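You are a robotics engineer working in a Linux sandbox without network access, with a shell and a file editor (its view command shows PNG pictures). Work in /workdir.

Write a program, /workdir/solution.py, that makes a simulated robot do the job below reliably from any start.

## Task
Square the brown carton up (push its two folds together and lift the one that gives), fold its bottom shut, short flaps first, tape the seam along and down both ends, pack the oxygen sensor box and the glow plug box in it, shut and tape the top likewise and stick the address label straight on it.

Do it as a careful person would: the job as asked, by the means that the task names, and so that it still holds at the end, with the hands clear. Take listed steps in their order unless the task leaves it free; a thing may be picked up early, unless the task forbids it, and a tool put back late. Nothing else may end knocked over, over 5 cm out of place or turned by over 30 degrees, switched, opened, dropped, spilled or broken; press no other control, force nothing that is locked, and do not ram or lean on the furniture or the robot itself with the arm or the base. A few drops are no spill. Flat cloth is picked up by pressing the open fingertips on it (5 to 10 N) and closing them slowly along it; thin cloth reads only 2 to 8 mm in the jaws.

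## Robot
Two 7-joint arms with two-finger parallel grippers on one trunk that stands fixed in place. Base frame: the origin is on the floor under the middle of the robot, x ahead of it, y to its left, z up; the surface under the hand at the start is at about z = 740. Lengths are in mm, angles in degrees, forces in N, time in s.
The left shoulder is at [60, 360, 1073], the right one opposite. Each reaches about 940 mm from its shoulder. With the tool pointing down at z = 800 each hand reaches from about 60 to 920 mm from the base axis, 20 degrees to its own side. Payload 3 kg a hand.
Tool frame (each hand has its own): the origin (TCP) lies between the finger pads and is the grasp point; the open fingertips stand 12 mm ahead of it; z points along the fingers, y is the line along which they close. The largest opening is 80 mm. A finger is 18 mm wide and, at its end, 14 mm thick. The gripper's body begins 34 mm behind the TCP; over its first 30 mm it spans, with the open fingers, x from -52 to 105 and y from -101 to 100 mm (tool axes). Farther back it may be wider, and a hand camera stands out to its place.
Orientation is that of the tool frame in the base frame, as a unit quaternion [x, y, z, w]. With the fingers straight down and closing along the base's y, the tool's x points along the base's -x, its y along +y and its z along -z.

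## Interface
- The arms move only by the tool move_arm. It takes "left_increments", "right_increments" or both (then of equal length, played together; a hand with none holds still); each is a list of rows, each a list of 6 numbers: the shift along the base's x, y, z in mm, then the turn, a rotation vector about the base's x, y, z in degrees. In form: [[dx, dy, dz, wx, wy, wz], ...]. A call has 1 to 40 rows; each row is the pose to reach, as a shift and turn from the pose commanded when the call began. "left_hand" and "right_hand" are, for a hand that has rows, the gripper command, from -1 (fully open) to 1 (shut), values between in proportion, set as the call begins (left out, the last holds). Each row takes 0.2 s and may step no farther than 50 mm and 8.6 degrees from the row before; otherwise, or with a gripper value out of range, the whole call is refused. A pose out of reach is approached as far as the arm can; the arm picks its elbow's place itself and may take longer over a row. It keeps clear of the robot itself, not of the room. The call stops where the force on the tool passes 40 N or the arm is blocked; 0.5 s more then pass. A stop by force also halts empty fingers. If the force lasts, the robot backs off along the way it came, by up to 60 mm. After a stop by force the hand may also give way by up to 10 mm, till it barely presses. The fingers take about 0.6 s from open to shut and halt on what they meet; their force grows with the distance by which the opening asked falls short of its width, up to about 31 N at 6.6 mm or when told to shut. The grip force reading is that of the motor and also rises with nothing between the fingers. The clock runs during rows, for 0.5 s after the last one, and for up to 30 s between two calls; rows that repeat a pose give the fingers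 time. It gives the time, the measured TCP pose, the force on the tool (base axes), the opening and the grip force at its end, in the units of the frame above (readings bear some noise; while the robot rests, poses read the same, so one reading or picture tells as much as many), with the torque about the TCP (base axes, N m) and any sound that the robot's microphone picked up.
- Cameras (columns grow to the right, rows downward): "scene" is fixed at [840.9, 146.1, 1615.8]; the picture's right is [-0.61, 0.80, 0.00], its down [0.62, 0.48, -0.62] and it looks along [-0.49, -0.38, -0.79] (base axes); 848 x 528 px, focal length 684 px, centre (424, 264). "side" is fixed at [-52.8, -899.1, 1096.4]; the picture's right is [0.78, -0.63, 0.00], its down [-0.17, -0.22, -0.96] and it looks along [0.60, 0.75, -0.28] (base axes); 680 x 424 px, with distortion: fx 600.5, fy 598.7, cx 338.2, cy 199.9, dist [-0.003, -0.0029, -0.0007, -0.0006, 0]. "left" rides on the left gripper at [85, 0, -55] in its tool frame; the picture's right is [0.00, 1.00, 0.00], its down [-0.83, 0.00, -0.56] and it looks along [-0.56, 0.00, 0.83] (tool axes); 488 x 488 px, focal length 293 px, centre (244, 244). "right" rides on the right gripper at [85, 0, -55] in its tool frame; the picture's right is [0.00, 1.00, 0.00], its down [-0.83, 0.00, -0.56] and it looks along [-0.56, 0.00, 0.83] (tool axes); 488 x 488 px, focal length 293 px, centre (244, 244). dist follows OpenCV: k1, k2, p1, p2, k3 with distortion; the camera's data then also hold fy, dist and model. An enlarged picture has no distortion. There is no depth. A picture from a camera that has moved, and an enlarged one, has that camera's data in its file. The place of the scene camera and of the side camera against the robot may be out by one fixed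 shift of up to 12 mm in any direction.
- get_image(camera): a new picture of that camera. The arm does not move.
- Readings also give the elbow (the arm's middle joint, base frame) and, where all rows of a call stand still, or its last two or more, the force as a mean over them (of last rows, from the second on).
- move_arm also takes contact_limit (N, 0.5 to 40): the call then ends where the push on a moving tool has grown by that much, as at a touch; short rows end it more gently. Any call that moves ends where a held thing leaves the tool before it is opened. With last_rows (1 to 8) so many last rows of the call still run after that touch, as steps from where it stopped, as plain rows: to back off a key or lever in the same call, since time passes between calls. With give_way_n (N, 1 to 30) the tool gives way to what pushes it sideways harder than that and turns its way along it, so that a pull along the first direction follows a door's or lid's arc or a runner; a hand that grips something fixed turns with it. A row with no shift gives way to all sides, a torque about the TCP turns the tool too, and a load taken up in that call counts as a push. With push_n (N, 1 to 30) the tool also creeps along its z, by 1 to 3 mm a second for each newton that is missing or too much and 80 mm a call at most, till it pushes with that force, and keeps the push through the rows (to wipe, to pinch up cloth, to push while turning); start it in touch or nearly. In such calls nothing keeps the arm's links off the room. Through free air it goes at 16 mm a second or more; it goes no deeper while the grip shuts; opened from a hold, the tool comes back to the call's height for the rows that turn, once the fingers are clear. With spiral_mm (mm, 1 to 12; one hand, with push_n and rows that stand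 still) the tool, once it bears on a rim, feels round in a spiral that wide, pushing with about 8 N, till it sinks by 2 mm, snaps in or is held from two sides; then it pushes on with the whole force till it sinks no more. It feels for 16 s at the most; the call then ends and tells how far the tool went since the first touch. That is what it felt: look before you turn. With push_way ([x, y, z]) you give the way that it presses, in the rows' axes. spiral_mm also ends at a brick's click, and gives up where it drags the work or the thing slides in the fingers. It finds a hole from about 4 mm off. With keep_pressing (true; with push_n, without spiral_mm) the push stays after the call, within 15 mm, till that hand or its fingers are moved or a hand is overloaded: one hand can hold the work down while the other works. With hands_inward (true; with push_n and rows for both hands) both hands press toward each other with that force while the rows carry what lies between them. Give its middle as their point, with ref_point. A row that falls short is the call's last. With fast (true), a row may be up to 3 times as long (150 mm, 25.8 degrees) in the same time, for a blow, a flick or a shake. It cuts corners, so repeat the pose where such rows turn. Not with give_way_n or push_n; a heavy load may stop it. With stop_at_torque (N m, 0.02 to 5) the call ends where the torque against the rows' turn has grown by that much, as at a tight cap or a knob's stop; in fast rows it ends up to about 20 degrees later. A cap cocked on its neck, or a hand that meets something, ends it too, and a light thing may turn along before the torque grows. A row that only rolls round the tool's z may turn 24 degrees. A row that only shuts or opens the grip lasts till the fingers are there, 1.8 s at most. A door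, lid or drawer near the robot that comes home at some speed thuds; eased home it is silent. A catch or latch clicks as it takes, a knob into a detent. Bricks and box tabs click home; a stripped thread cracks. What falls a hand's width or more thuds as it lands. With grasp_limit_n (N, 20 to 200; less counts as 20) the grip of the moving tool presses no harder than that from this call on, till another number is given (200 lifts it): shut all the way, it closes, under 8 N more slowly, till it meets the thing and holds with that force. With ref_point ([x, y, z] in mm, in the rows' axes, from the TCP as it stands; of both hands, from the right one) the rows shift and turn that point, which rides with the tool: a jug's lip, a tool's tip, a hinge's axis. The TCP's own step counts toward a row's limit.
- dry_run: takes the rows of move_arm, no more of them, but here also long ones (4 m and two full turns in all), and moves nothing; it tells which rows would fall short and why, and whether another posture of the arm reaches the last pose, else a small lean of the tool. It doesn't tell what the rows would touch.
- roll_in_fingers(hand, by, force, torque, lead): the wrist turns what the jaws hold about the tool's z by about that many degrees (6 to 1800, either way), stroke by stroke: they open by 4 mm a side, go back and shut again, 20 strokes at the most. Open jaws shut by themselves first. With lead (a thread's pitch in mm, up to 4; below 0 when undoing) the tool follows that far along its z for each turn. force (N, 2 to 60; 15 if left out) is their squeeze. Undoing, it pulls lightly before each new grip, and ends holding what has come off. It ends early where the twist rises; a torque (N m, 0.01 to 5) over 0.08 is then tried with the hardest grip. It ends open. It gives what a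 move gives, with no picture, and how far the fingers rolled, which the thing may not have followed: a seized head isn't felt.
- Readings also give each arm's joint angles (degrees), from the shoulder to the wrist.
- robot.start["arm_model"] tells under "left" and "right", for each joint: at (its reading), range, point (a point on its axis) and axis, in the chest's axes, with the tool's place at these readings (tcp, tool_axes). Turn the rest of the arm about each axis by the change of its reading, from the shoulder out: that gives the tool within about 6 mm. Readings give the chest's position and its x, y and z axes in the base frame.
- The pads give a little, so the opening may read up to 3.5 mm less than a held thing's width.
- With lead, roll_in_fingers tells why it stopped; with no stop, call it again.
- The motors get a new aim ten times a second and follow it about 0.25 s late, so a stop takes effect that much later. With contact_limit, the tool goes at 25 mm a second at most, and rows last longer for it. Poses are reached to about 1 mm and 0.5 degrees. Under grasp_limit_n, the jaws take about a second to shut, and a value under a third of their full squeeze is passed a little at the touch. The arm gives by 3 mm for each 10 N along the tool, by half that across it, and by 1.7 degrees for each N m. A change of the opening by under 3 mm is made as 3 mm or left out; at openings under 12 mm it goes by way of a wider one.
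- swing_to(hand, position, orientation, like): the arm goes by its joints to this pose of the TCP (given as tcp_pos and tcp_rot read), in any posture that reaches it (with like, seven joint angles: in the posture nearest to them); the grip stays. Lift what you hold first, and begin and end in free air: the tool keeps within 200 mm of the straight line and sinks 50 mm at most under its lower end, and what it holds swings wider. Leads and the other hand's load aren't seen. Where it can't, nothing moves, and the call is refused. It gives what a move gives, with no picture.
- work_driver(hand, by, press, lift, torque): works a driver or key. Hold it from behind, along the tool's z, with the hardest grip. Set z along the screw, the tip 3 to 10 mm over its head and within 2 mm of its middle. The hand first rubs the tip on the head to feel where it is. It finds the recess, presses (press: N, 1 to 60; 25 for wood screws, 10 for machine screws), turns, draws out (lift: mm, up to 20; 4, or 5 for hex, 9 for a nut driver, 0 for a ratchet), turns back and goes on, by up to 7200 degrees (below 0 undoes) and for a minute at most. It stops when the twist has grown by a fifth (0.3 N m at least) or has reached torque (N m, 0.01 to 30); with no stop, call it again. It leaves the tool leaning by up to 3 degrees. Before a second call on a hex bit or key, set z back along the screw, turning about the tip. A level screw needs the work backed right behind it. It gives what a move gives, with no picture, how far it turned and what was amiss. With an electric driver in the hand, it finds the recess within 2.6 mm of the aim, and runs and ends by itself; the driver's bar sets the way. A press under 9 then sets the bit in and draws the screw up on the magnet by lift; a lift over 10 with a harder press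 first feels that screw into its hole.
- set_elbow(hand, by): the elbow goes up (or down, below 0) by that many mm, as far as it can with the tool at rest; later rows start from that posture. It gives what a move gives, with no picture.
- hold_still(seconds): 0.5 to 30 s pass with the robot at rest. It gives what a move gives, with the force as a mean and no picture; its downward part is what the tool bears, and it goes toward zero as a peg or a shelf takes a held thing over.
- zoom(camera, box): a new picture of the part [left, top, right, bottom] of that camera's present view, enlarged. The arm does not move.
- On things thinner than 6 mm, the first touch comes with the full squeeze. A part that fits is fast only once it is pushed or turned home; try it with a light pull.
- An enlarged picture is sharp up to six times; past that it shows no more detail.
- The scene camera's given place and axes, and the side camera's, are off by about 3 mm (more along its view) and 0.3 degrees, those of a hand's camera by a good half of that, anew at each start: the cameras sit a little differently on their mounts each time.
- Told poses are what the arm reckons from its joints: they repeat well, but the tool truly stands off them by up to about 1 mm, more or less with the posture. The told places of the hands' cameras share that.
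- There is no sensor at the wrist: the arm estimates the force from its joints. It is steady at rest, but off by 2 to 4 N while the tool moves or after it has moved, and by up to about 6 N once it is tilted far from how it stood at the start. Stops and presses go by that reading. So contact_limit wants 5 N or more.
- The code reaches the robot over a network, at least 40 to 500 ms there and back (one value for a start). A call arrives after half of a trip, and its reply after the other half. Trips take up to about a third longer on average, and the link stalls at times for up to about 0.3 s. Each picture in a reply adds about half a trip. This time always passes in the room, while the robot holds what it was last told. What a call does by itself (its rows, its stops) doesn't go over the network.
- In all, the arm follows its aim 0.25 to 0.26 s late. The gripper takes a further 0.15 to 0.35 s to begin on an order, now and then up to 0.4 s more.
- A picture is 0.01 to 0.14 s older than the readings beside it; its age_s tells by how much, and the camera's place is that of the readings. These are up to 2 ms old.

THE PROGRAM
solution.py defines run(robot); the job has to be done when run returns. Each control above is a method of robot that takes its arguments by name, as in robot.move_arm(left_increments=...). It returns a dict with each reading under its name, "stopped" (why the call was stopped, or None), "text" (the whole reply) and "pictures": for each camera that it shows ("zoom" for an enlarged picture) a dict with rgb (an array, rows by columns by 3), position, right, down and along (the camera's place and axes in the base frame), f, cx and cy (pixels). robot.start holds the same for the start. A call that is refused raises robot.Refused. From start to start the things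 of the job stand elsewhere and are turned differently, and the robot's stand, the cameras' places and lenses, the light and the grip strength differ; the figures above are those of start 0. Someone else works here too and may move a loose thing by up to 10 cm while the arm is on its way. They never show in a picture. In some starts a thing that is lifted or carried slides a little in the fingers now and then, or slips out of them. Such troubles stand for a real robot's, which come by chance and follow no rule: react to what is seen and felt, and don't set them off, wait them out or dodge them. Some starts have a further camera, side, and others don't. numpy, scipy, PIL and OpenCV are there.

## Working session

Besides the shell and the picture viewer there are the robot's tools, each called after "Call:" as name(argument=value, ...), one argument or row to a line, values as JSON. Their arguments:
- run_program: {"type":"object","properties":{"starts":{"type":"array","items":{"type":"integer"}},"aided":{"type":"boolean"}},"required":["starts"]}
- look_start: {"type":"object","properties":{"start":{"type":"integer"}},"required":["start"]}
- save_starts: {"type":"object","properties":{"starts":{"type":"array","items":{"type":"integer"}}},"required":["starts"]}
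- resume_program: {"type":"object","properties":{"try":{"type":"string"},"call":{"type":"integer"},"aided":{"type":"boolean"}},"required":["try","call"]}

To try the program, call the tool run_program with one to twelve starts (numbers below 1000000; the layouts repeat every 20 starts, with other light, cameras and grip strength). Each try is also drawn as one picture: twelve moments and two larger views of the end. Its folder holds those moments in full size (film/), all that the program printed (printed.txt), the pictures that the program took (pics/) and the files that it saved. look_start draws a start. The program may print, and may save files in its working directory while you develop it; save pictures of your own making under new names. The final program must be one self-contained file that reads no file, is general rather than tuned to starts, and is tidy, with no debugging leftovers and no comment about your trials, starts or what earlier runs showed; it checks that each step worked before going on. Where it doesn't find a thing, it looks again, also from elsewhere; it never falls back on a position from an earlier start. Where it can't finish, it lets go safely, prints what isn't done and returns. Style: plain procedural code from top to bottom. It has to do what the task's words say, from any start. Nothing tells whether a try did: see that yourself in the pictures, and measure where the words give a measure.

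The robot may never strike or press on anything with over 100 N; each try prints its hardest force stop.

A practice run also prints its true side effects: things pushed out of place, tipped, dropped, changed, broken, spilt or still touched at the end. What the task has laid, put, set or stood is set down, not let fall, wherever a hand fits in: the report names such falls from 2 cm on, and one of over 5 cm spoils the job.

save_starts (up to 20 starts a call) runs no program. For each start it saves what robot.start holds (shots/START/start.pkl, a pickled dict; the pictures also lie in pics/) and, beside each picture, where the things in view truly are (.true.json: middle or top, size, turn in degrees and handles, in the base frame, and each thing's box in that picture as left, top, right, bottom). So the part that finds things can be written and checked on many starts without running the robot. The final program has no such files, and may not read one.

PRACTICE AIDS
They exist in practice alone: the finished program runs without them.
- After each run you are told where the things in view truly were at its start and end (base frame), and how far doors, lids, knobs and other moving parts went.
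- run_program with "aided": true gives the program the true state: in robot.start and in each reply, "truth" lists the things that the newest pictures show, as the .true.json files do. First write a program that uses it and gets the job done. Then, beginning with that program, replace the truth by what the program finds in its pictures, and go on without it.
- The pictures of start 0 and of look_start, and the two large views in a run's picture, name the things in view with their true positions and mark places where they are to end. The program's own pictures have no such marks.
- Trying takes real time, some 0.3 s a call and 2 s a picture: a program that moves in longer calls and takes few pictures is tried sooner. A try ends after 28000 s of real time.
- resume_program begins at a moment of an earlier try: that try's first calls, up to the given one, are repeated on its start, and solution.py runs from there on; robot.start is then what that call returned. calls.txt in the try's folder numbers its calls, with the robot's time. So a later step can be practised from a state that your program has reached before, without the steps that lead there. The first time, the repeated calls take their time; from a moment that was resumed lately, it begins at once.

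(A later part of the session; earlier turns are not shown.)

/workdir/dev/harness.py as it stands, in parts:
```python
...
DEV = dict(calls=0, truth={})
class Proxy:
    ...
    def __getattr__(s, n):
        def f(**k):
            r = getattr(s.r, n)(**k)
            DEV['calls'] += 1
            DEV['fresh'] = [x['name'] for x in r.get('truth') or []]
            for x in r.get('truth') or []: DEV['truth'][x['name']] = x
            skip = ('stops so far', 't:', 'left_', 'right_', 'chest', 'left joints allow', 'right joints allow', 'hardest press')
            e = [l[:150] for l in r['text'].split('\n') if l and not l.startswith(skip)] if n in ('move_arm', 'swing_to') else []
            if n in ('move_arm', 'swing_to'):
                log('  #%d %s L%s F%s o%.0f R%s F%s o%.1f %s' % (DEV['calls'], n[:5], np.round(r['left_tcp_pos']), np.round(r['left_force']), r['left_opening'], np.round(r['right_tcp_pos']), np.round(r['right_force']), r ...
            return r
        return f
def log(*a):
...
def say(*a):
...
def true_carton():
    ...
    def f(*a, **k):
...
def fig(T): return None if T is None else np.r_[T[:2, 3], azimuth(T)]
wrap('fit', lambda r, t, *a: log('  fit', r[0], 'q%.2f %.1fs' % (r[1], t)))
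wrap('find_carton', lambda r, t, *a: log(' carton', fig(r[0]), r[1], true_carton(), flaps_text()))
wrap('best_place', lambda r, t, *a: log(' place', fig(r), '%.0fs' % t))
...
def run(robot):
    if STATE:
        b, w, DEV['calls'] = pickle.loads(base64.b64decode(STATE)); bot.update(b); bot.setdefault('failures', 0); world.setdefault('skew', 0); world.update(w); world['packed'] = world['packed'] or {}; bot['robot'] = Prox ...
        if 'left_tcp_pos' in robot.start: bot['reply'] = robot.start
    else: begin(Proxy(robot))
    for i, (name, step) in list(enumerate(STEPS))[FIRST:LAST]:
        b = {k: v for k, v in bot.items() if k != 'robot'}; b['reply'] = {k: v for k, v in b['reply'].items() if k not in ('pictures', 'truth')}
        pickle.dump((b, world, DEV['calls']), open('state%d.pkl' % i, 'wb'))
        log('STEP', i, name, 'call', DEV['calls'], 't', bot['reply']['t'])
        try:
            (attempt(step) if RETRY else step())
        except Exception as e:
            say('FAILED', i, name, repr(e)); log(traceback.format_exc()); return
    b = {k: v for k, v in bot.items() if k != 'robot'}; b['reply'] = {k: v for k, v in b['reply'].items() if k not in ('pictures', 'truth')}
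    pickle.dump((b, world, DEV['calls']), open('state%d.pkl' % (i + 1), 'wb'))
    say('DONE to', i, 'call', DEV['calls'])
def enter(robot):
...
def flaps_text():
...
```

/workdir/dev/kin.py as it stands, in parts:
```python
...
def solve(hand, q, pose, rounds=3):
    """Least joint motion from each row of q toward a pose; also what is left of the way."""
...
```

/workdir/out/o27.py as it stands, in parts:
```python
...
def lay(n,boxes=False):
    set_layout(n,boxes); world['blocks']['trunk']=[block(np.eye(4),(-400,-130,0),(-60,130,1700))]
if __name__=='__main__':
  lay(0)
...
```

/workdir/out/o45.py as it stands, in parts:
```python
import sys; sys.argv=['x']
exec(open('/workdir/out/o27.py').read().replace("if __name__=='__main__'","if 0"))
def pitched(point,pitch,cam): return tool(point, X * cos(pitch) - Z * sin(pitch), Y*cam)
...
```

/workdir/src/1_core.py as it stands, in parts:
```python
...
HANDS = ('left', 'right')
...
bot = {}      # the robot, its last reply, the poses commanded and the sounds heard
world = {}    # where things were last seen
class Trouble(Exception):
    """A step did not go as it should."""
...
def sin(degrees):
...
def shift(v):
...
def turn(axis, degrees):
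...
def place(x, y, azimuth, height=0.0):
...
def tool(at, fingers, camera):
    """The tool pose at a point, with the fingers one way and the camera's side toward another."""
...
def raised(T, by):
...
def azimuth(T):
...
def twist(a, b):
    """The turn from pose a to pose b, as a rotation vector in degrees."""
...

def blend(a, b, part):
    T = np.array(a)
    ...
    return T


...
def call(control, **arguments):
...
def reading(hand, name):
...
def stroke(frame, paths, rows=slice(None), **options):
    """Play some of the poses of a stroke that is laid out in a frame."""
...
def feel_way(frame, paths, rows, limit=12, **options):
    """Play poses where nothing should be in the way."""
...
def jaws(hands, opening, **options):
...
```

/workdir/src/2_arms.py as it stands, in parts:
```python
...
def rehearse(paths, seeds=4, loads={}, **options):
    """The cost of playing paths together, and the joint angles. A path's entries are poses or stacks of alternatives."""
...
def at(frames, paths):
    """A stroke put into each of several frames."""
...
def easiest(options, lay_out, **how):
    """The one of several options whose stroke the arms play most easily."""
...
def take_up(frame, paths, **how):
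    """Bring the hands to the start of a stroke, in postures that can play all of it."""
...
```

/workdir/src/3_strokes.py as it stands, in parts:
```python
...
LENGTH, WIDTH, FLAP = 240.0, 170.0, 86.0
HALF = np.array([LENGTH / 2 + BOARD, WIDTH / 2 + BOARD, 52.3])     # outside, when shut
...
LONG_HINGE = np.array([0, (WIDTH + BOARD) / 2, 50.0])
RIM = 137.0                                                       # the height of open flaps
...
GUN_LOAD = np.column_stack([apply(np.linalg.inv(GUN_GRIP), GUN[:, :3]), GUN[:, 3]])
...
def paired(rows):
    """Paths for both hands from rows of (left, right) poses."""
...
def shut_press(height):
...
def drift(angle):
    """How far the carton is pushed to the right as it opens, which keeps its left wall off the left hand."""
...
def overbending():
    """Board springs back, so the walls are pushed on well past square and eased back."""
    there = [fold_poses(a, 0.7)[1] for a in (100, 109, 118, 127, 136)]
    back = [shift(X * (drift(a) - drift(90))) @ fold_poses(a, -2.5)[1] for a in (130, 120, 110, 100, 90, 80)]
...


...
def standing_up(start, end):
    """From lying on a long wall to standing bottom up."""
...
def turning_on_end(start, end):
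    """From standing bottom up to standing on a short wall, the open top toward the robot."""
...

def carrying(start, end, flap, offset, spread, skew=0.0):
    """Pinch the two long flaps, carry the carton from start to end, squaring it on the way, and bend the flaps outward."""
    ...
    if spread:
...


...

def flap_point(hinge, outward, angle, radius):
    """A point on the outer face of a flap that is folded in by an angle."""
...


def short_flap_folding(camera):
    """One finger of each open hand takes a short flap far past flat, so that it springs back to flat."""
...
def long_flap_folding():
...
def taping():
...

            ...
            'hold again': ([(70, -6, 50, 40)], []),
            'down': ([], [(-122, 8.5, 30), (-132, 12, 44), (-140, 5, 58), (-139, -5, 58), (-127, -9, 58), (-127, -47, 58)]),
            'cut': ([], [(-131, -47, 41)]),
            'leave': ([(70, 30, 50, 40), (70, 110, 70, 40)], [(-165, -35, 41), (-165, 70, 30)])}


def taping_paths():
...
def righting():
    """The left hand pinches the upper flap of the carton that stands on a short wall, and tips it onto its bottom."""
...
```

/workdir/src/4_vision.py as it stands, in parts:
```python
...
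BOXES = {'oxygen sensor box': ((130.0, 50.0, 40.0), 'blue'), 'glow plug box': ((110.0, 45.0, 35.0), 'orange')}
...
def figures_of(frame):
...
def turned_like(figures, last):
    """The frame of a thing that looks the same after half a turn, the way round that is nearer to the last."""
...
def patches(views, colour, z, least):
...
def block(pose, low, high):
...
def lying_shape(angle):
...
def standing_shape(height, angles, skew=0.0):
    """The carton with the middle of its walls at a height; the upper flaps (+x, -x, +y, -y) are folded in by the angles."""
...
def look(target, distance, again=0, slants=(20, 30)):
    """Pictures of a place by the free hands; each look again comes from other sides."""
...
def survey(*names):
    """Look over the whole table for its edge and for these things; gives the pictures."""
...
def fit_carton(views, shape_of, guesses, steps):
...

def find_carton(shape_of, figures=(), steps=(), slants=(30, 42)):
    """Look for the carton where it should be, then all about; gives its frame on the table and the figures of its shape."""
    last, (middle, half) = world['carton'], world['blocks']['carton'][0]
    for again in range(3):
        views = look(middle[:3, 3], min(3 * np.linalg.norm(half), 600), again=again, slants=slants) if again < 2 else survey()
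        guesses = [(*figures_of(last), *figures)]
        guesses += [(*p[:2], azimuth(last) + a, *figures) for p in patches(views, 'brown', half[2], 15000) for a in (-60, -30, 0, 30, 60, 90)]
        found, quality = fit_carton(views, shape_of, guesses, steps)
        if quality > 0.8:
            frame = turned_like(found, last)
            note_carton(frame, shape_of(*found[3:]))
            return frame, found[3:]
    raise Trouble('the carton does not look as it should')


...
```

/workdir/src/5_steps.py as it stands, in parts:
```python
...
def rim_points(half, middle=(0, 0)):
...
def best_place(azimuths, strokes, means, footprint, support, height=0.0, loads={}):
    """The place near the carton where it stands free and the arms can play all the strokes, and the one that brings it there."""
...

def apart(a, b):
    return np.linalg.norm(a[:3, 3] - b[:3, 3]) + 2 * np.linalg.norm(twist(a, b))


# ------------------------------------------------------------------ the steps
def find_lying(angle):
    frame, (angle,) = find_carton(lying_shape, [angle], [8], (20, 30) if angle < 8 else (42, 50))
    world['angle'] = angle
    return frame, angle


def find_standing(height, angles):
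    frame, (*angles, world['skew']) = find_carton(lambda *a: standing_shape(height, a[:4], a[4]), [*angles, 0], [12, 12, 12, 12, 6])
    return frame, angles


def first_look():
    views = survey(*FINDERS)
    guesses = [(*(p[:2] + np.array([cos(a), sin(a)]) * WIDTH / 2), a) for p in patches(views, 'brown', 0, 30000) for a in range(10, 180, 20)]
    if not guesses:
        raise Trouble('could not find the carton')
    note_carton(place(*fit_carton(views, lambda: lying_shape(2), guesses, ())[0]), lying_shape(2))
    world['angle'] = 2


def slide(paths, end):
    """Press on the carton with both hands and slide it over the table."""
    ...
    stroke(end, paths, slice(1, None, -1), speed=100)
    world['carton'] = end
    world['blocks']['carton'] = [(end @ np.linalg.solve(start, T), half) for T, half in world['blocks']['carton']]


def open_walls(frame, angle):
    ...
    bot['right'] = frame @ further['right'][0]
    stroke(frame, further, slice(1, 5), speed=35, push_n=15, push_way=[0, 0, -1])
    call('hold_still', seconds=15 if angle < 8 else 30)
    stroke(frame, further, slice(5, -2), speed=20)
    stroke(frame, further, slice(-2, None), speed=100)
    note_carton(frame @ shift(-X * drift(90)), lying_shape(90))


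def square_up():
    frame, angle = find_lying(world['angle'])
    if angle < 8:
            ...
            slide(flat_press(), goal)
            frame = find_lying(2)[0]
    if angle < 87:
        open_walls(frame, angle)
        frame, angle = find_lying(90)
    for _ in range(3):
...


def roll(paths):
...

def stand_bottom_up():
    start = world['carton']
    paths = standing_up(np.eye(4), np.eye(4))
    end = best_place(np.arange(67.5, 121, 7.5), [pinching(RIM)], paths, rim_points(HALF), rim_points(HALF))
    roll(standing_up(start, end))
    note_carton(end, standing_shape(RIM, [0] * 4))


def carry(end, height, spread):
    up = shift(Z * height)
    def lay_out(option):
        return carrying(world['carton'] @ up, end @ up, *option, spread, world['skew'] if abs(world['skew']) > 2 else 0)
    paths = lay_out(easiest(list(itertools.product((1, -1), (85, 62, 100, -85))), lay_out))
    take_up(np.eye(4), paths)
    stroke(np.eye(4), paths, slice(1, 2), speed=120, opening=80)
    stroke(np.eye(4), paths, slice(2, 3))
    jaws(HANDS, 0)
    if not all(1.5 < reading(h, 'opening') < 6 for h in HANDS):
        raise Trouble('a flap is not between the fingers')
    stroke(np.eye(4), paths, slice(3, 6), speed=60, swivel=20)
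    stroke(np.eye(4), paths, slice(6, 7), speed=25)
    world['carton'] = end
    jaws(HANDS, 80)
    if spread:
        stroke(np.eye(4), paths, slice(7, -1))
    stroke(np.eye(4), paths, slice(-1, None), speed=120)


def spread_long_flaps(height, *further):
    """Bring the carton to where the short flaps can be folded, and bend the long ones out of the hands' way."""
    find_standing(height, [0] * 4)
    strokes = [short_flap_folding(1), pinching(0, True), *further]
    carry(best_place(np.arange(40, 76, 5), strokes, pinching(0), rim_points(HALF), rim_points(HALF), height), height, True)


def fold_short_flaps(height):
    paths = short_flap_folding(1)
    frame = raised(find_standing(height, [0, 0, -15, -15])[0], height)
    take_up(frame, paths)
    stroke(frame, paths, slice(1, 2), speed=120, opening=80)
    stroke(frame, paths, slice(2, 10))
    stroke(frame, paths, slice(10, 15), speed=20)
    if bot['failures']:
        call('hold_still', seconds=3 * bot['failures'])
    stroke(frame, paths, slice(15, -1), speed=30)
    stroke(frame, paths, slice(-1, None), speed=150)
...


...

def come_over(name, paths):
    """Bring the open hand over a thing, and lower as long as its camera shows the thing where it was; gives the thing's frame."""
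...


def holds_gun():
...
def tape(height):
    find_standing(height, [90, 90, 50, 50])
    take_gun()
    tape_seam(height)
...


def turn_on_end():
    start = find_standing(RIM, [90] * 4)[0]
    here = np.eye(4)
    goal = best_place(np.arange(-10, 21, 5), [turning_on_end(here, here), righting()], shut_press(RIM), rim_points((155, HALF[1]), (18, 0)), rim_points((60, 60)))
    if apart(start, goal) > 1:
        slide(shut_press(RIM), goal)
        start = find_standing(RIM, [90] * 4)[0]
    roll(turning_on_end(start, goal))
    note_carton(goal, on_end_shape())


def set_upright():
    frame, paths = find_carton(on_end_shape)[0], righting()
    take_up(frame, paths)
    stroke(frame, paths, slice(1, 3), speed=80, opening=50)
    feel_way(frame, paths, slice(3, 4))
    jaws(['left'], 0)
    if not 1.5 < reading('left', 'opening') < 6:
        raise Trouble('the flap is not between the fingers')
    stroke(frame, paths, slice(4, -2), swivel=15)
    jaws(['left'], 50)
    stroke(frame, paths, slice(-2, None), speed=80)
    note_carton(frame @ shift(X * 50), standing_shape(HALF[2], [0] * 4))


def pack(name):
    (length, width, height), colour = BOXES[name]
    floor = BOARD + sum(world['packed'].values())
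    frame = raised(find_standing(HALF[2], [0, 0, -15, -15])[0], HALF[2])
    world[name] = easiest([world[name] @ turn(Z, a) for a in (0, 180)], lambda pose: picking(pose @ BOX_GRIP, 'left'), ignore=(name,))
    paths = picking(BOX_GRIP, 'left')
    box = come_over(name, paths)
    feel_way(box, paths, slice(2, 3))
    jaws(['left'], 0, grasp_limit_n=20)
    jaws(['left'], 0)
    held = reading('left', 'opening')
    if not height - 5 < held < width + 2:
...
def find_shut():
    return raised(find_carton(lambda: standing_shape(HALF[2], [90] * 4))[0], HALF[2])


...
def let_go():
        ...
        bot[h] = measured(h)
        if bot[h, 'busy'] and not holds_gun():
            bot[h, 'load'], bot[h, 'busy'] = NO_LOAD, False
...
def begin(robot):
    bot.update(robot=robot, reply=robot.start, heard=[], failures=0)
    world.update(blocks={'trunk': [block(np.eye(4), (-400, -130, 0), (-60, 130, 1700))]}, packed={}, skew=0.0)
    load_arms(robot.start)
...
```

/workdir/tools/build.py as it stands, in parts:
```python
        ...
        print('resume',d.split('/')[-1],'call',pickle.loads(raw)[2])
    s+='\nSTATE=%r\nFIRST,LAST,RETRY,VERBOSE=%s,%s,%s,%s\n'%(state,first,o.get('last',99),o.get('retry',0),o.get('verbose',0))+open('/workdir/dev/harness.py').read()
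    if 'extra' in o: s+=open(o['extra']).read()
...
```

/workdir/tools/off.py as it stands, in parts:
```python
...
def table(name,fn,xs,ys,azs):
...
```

View /workdir/runs/096_start3/film.png

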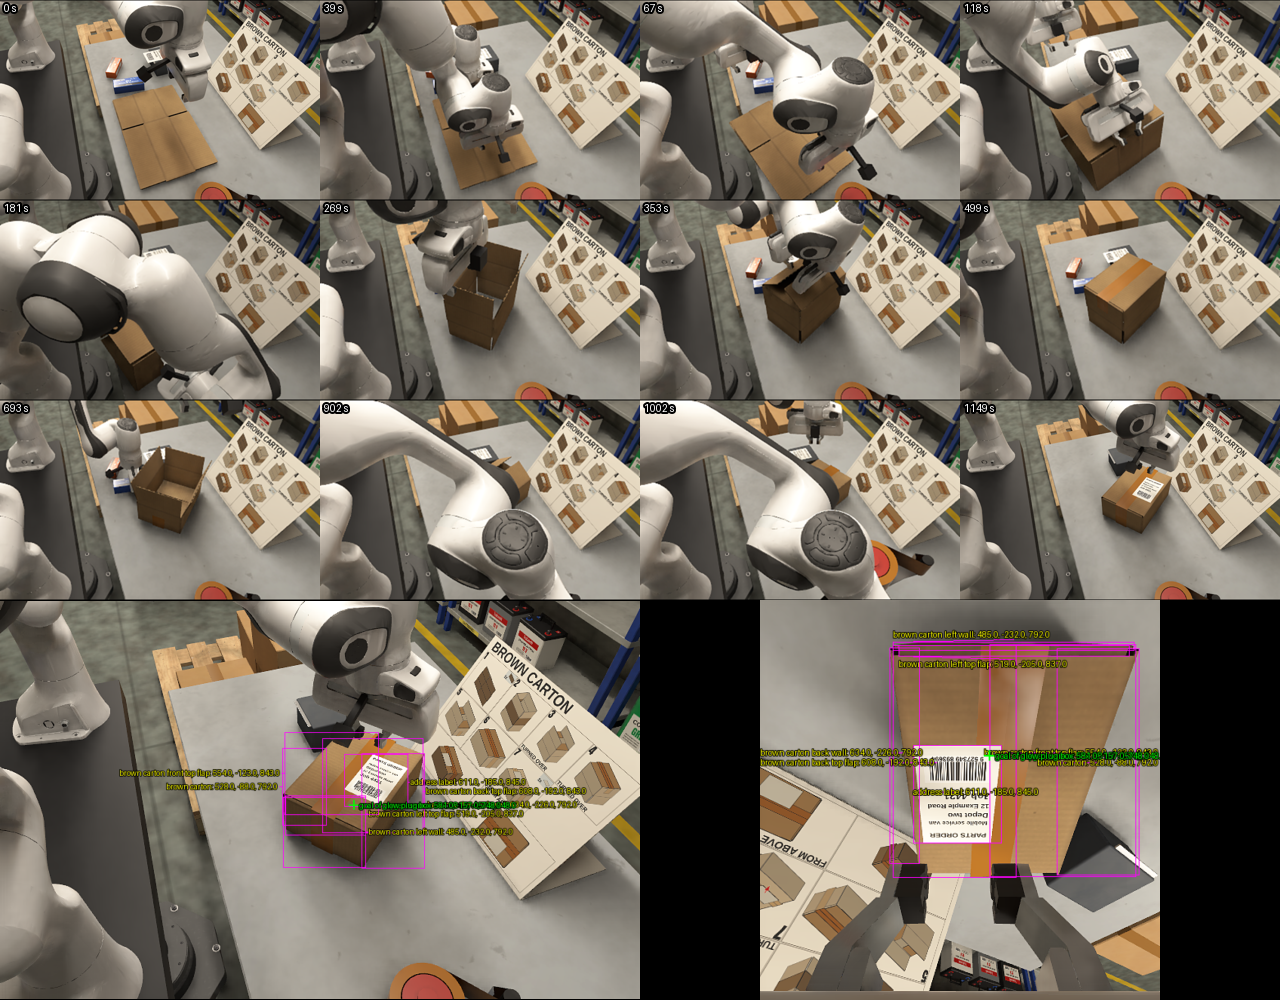

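```bash
cd /workdir
python3 - <<'E'
p='/workdir/src/3_strokes.py'; s=open(p).read()
a=s.index('def carrying'); b=s.index('def flap_point')
s=s[:a]+'''def carrying(start, end, flap, offset, spread, skew=0.0, bent=(0, 0)):
    """Pinch the two long flaps, carry the carton from start to end, squaring it on the way, and bend the flaps outward."""
    def hold(frame, up=0, bend=0, askew=0.0, out=(0, 0)):
        poses = []
        for s, side in ((1, flap), (-1, -flap)):
            hinge = LONG_HINGE * (1, side, 1) + (s * offset + side * LONG_HINGE[1] * sin(askew), out[side < 0] * side, up)
            poses.append(frame @ shift(hinge) @ turn(X, -side * bend) @ tool(Z * (FLAP - 13), -Z, X * s * offset))
        return poses
    rows = [hold(start, up, 0, skew, -(FLAP - 13) * sin(np.array(bent))) for up in (120, 45, 0)]
    rows += [hold(frame, 10) for frame in (start, blend(start, end, 0.5), end)] + [hold(end)]
    rows += [hold(end, 0, bend) for bend in (16, 32, 12)] if spread else []
    return paired(rows + [hold(end, 120, 12 * spread)])


def pinching(spread=False):
    return carrying(np.eye(4), np.eye(4), 1, 80, spread)


'''+s[b:]
s=s.replace("(-127, -47, 58)","(-127, -42, 58)").replace("(-131, -47, 41)","(-131, -42, 41)").replace("(-165, -35, 41)","(-165, -30, 41)")
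s=s.replace("for a in (100, 109, 118, 127, 136)]","for a in (100, 109, 118, 127, 135)]")
open(p,'w').write(s)

p='/workdir/src/4_vision.py'; s=open(p).read()
a=s.index('def find_carton(')
s=s[:a]+'''# The ways the carton can stand: its shape, the height of its walls' middle, guesses at the shape's figures and first steps for them.
FLAP_GUESSES = [(0, 0, -5, -5, 0), (90, 90, -10, -10, 0), (90, 90, 50, 50, 0), (90, 90, 90, 90, 0)]
STANCES = {'lying': (lying_shape, [(2,), (30,), (60,), (90,)], [8]),
           'bottom up': (lambda *f: standing_shape(RIM, f[:4], f[4]), FLAP_GUESSES, [12, 12, 12, 12, 6]),
           'on end': (on_end_shape, [()], []),
           'upright': (lambda *f: standing_shape(HALF[2], f[:4], f[4]), FLAP_GUESSES, [12, 12, 12, 12, 6]),
           'shut': (lambda: standing_shape(HALF[2], [90] * 4), [()], [])}


def find_carton(*stances):
    """Look for the carton where it should be, then all about; notes which way it stands and gives its frame on the table."""
    last, (middle, half) = world['carton'], world['blocks']['carton'][0]
    slants = (20, 30) if half[2] < 20 else (42, 50) if stances == ('lying',) else (30, 42)
    for again in range(3):
        views = look(middle[:3, 3], min(3 * np.linalg.norm(half), 600), again, slants) if again < 2 else survey()
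        places = [figures_of(last)]
        places += [(*p[:2], azimuth(last) + a) for p in patches(views, 'brown', half[2], 15000) for a in (-60, -30, 0, 30, 60, 90)]
        fits = []
        for stance in stances:
            shape_of, guesses, steps = STANCES[stance]
            fits.append((*fit_carton(views, shape_of, [(*p, *g) for p in places for g in guesses], steps), stance))
        found, quality, stance = max(fits, key=lambda f: f[1])
        if quality > 0.8:
            note_carton(turned_like(found, last), stance, *found[3:])
            if apart(world['carton'], last) < 100 and not again or again and quality > 0.93:
                return world['carton']
            return find_carton(*stances) if again or half[2] else world['carton']
    raise Trouble('the carton does not look as it should')


def note_carton(frame, stance, *figures):
    points = np.vstack(STANCES[stance][0](*figures))
    world.update(carton=frame, stance=stance, figures=figures)
    world['blocks']['carton'] = [block(frame, points.min(axis=0), points.max(axis=0))]
'''
# a carton that turned up elsewhere is looked at again from near
s=s.replace('''    last, (middle, half) = world['carton'], world['blocks']['carton'][0]
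    slants = (20, 30) if half[2] < 20 else (42, 50) if stances == ('lying',) else (30, 42)
    for again in range(3):
        views = look(middle[:3, 3], min(3 * np.linalg.norm(half), 600), again, slants) if again < 2 else survey()
''','''    misses = 0
    for _ in range(5):
        last, (middle, half) = world['carton'], world['blocks']['carton'][0]
        slants = (20, 30) if half[2] < 20 else (42, 50) if stances == ('lying',) else (30, 42)
        views = look(middle[:3, 3], min(3 * np.linalg.norm(half), 600), misses % 3, slants) if misses != 2 else survey()
''')
s=s.replace('''        if quality > 0.8:
            note_carton(turned_like(found, last), stance, *found[3:])
            if apart(world['carton'], last) < 100 and not again or again and quality > 0.93:
                return world['carton']
            return find_carton(*stances) if again or half[2] else world['carton']
''','''        if quality < 0.78:
            misses += 1
            continue
        note_carton(turned_like(found, last), stance, *found[3:])
        if np.linalg.norm(world['blocks']['carton'][0][0][:3, 3] - middle[:3, 3]) < 70:
            return world['carton']
''')
s=s.replace("its shape, the height of its walls' middle, guesses","its shape, guesses")
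open(p,'w').write(s)

p='/workdir/src/1_core.py'; s=open(p).read()
s=s.replace("def blend(a, b, part):","def apart(a, b):\n    return np.linalg.norm(a[:3, 3] - b[:3, 3]) + 2 * np.linalg.norm(twist(a, b))\n\n\ndef blend(a, b, part):")
open(p,'w').write(s)

p='/workdir/src/5_steps.py'; s=open(p).read()
a=s.index('def apart('); b=s.index('def first_look')
s=s[:a]+'''# ------------------------------------------------------------------ the steps
def find_lying():
    return find_carton('lying'), world['figures'][0]


def find_standing(height):
    """The frame in the middle of the standing carton's walls."""
    return raised(find_carton('bottom up' if height == RIM else 'upright'), height)


def note_flaps(short, long):
    note_carton(world['carton'], world['stance'], short, short, long, long, 0)


'''+s[b:]
s=s.replace('''    note_carton(place(*fit_carton(views, lambda: lying_shape(2), guesses, ())[0]), lying_shape(2))
    world['angle'] = 2
''','''    note_carton(place(*fit_carton(views, lambda: lying_shape(2), guesses, ())[0]), 'lying', 2)
''')
s=s.replace('''    world['carton'] = end
    world['blocks']['carton'] = [(end @ np.linalg.solve(start, T), half) for T, half in world['blocks']['carton']]
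''','''    note_carton(end, world['stance'], *world['figures'])
''')
s=s.replace('''    stroke(frame, further, slice(1, 5), speed=35, push_n=15, push_way=[0, 0, -1])
    call('hold_still', seconds=15 if angle < 8 else 30)''','''    stroke(frame, further, slice(1, 3), speed=35, push_n=15, push_way=[0, 0, -1])
    stroke(frame, further, slice(3, 5), speed=12, push_n=15, push_way=[0, 0, -1])
    call('hold_still', seconds=10 if angle < 8 else 30)''')
s=s.replace("note_carton(frame @ shift(-X * drift(90)), lying_shape(90))","note_carton(frame @ shift(-X * drift(90)), 'lying', 90)")
s=s.replace("find_lying(world['angle'])","find_lying()").replace("find_lying(2)","find_lying()").replace("find_lying(90)","find_lying()")
a=s.index('def stand_bottom_up'); b=s.index('def come_over')
s=s[:a]+'''def stand_bottom_up():
    if bot['failures']:
        find_carton('lying', 'bottom up')
    if world['stance'] == 'lying':
        paths = standing_up(np.eye(4), np.eye(4))
        end = best_place(np.arange(67.5, 121, 7.5), [pinching()], lowered(paths, RIM), rim_points(HALF), rim_points(HALF), RIM)
        roll(standing_up(world['carton'], end))
        note_carton(end, 'bottom up', 0, 0, 0, 0, 0)
        find_carton('bottom up', 'lying')
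    if world['stance'] == 'lying':
        raise Trouble('the carton still lies on its side')


def carry(end, height, spread):
    *bent, skew = world['figures'][2:]
    def lay_out(option):
        return carrying(raised(world['carton'], height), raised(end, height), *option, spread, skew if abs(skew) > 2 else 0, bent)
    paths = lay_out(easiest(list(itertools.product((1, -1), (85, 62, 100, -85))), lay_out))
    take_up(np.eye(4), paths)
    stroke(np.eye(4), paths, slice(1, 2), speed=120, opening=80)
    feel_way(np.eye(4), paths, slice(2, 3))
    jaws(HANDS, 0)
    if not all(1.5 < reading(h, 'opening') < 6 for h in HANDS):
        raise Trouble('a flap is not between the fingers')
    stroke(np.eye(4), paths, slice(3, 6), speed=60, swivel=20)
    stroke(np.eye(4), paths, slice(6, -1), speed=25, swivel=15)
    note_carton(end, world['stance'], *world['figures'])
    jaws(HANDS, 80)
    stroke(np.eye(4), paths, slice(-1, None), speed=120)


def spread_long_flaps(height, *further):
    """Bring the carton to where the short flaps can be folded, and bend the long ones out of the hands' way."""
    find_standing(height)
    strokes = [short_flap_folding(1), pinching(True), *further]
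    carry(best_place(np.arange(40, 76, 5), strokes, pinching(), rim_points(HALF), rim_points(HALF), height), height, True)


def fold_short_flaps(height):
    if bot['failures']:
        spread_long_flaps(height)
    frame, paths = find_standing(height), short_flap_folding(1)
    take_up(frame, paths)
    stroke(frame, paths, slice(1, 2), speed=120, opening=80)
    stroke(frame, paths, slice(2, 10))
    stroke(frame, paths, slice(10, 15), speed=20)
    call('hold_still', seconds=1 + 3 * bot['failures'])
    stroke(frame, paths, slice(15, -1), speed=30)
    stroke(frame, paths, slice(-1, None), speed=150)
    find_standing(height)
    if min(world['figures'][:2]) < 50:
        raise Trouble('a short flap did not stay down')
    note_carton(world['carton'], world['stance'], 90, 90, *world['figures'][2:])


def fold_long_flaps(height):
    """Bring the carton to where it can be taped, and fold."""
    if bot['failures']:
        fold_short_flaps(height)
    goal = best_place(np.arange(7, 43, 3.5), [taping_paths(), long_flap_folding()], pinching(), rim_points(HALF), rim_points((90, 50)),
                      height, {'right': GUN_LOAD})
    if apart(goal, world['carton']) > 1:
        carry(goal, height, False)
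    frame, paths = find_standing(height), long_flap_folding()
    take_up(frame, paths)
    stroke(frame, paths, slice(1, 2), speed=120, opening=80)
    feel_way(frame, paths, slice(2, 9), 18)
    stroke(frame, paths, slice(9, 11), speed=20)
    call('hold_still', seconds=6)
    stroke(frame, paths, slice(11, -1), speed=30)
    stroke(frame, paths, slice(-1, None), speed=150)
    note_flaps(90, 50)


'''+s[b:]
s=s.replace("end = best_place(np.arange(67.5, 121, 7.5), [pinching()], lowered(paths, RIM), rim_points(HALF), rim_points(HALF), RIM)","end = best_place(np.arange(67.5, 121, 7.5), [at_height(pinching(), RIM)], paths, rim_points(HALF), rim_points(HALF))")
s=s.replace("def find_lying():","def at_height(paths, height):\n    return {h: [raised(T, height) for T in path] for h, path in paths.items()}\n\n\ndef find_lying():")
s=s.replace("    find_standing(height, [90, 90, 50, 50])\n","    find_standing(height)\n")
a=s.index('def turn_on_end'); b=s.index('def pack(')
s=s[:a]+'''def turn_on_end():
    start, here = find_carton('bottom up', 'on end'), np.eye(4)
    if world['stance'] == 'bottom up':
        goal = best_place(np.arange(-10, 21, 5), [turning_on_end(here, here), righting()], shut_press(RIM),
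                          rim_points((155, HALF[1]), (18, 0)), rim_points((60, 60)))
        if apart(start, goal) > 1:
            slide(shut_press(RIM), goal)
            start = find_carton('bottom up')
        roll(turning_on_end(start, goal))
        note_carton(goal, 'on end')
        find_carton('on end', 'bottom up')
    if world['stance'] == 'bottom up':
        raise Trouble('the carton still stands bottom up')


def set_upright():
    if bot['failures']:
        find_carton('on end', 'upright')
    if world['stance'] == 'on end':
        frame, paths = world['carton'], righting()
        take_up(frame, paths)
        stroke(frame, paths, slice(1, 3), speed=80, opening=50)
        feel_way(frame, paths, slice(3, 4))
        jaws(['left'], 0)
        if not 1.5 < reading('left', 'opening') < 6:
            raise Trouble('the flap is not between the fingers')
        stroke(frame, paths, slice(4, -2), swivel=15)
        note_carton(frame @ shift(X * 50), 'upright', 0, 0, 0, 0, 0)
        jaws(['left'], 50)
        stroke(frame, paths, slice(-2, None), speed=80)
        find_carton('upright', 'on end')
    if world['stance'] == 'on end':
        raise Trouble('the carton still stands on end')


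'''+s[b:]
s=s.replace("frame = raised(find_standing(HALF[2], [0, 0, -15, -15])[0], HALF[2])","frame = find_standing(HALF[2])")
s=s.replace("    return raised(find_carton(lambda: standing_shape(HALF[2], [90] * 4))[0], HALF[2])","    return raised(find_carton('shut'), HALF[2])")
s=s.replace("packed={}, skew=0.0)","packed={})")
s=s.replace('''    find_standing(height)
    strokes = [short_flap_folding(1), pinching(True), *further]''','''    if bot['failures']:
        find_standing(height)
    strokes = [short_flap_folding(1), pinching(True), *further]''')
s=s.replace("        if bot[h, 'busy'] and not holds_gun():","        if bot[h, 'busy'] and not (h == 'right' and holds_gun()):")
open(p,'w').write(s)

p='/workdir/dev/harness.py'; s=open(p).read()
s=s.replace("log(' carton', fig(r[0]), r[1], true_carton(), flaps_text())","log(' carton', world['stance'], fig(r), np.array(world['figures']), true_carton(), flaps_text())")
s=s.replace("            for x in r.get('truth') or []: DEV['truth'][x['name']] = x\n","""            for x in r.get('truth') or []:
                old = DEV['truth'].get(x['name'])
                if old and x['name'] in (*BOXES, 'red tape gun', 'label feeder', 'leaflet') and not any(bot[h, 'busy'] for h in HANDS) and x['name'] not in world['packed'] and np.linalg.norm(np.subtract(old['centre'], x['centre'])) > 4:
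                    log('note MOVED #%d' % DEV['calls'], x['name'], old['centre'], old['yaw'], '->', x['centre'], x['yaw'], x['tilt'])
                DEV['truth'][x['name']] = x
""")
s=s.replace("    say('DONE to', i, 'call', DEV['calls'])","    import resource; say('DONE to', i, 'call', DEV['calls'], 'MB', resource.getrusage(0).ru_maxrss // 1024, 'cpu', int(time.process_time()))")
s=s.replace("say('FAILED', i, name, repr(e))","say('FAILED', i, name, repr(e)[:150])")
open(p,'w').write(s)
E
grep -n "skew\|standing_shape\|lying_shape\|on_end_shape\|pinching(" src/5_steps.py | cut -c1-170
cat > out/o47.py <<'E'
import sys; sys.argv=['x']
exec(open('/workdir/out/o27.py').read().replace("if __name__=='__main__'","if 0"))
lay(0)
xs,ys=(440,480,520,560,600,640),(-300,-250,-200,-150,-100)
for H in (RIM,HALF[2]):
  for name,p in (('short',short_flap_folding(1)),('short-1',short_flap_folding(-1)),('spread',pinching(True))):
    table(name+str(H),lambda C:rehearse(at([place(*c,H) for c in C],p),seeds=12)[0],xs,ys,(30,45,60,75,90))
E
python3 out/o47.py
```

```text
57:    note_carton(place(*fit_carton(views, lambda: lying_shape(2), guesses, ())[0]), 'lying', 2)
138:        end = best_place(np.arange(67.5, 121, 7.5), [at_height(pinching(), RIM)], paths, rim_points(HALF), rim_points(HALF))
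147:    *bent, skew = world['figures'][2:]
149:        return carrying(raised(world['carton'], height), raised(end, height), *option, spread, skew if abs(skew) > 2 else 0, bent)
168:    strokes = [short_flap_folding(1), pinching(True), *further]
169:    carry(best_place(np.arange(40, 76, 5), strokes, pinching(), rim_points(HALF), rim_points(HALF), height), height, True)
193:    goal = best_place(np.arange(7, 43, 3.5), [taping_paths(), long_flap_folding()], pinching(), rim_points(HALF), rim_points((90, 50)),Traceback (most recent call last):
  File "/workdir/out/o47.py", line 6, in <module>
    for name,p in (('short',short_flap_folding(1)),('short-1',short_flap_folding(-1)),('spread',pinching(True))):
                                                                                                ~~~~~~~~^^^^^^
  File "/workdir/src/3_strokes.py", line 150, in pinching
    return carrying(np.eye(4), np.eye(4), 1, 80, spread)
  File "/workdir/src/3_strokes.py", line 143, in carrying
    rows = [hold(start, up, 0, skew, -(FLAP - 13) * sin(np.array(bent))) for up in (120, 45, 0)]
            ~~~~^^^^^^^^^^^^^^^^^^^^^^^^^^^^^^^^^^^^^^^^^^^^^^^^^^^^^^^^
  File "/workdir/src/3_strokes.py", line 140, in hold
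    hinge = LONG_HINGE * (1, side, 1) + (s * offset + side * LONG_HINGE[1] * sin(askew), out[side < 0] * side, up)
            ~~~~~~~~~~~~~~~~~~~~~~~~~~^~~~~~~~~~~~~~~~~~~~~~~~~~~~~~~~~~~~~~~~~~~~~~~~~~~~~~~~~~~~~~~~~~~~~~~~~~~~
ValueError: setting an array element with a sequence. The requested array has an inhomogeneous shape after 1 dimensions. The detected shape was (3,) + inhomogeneous part.
```

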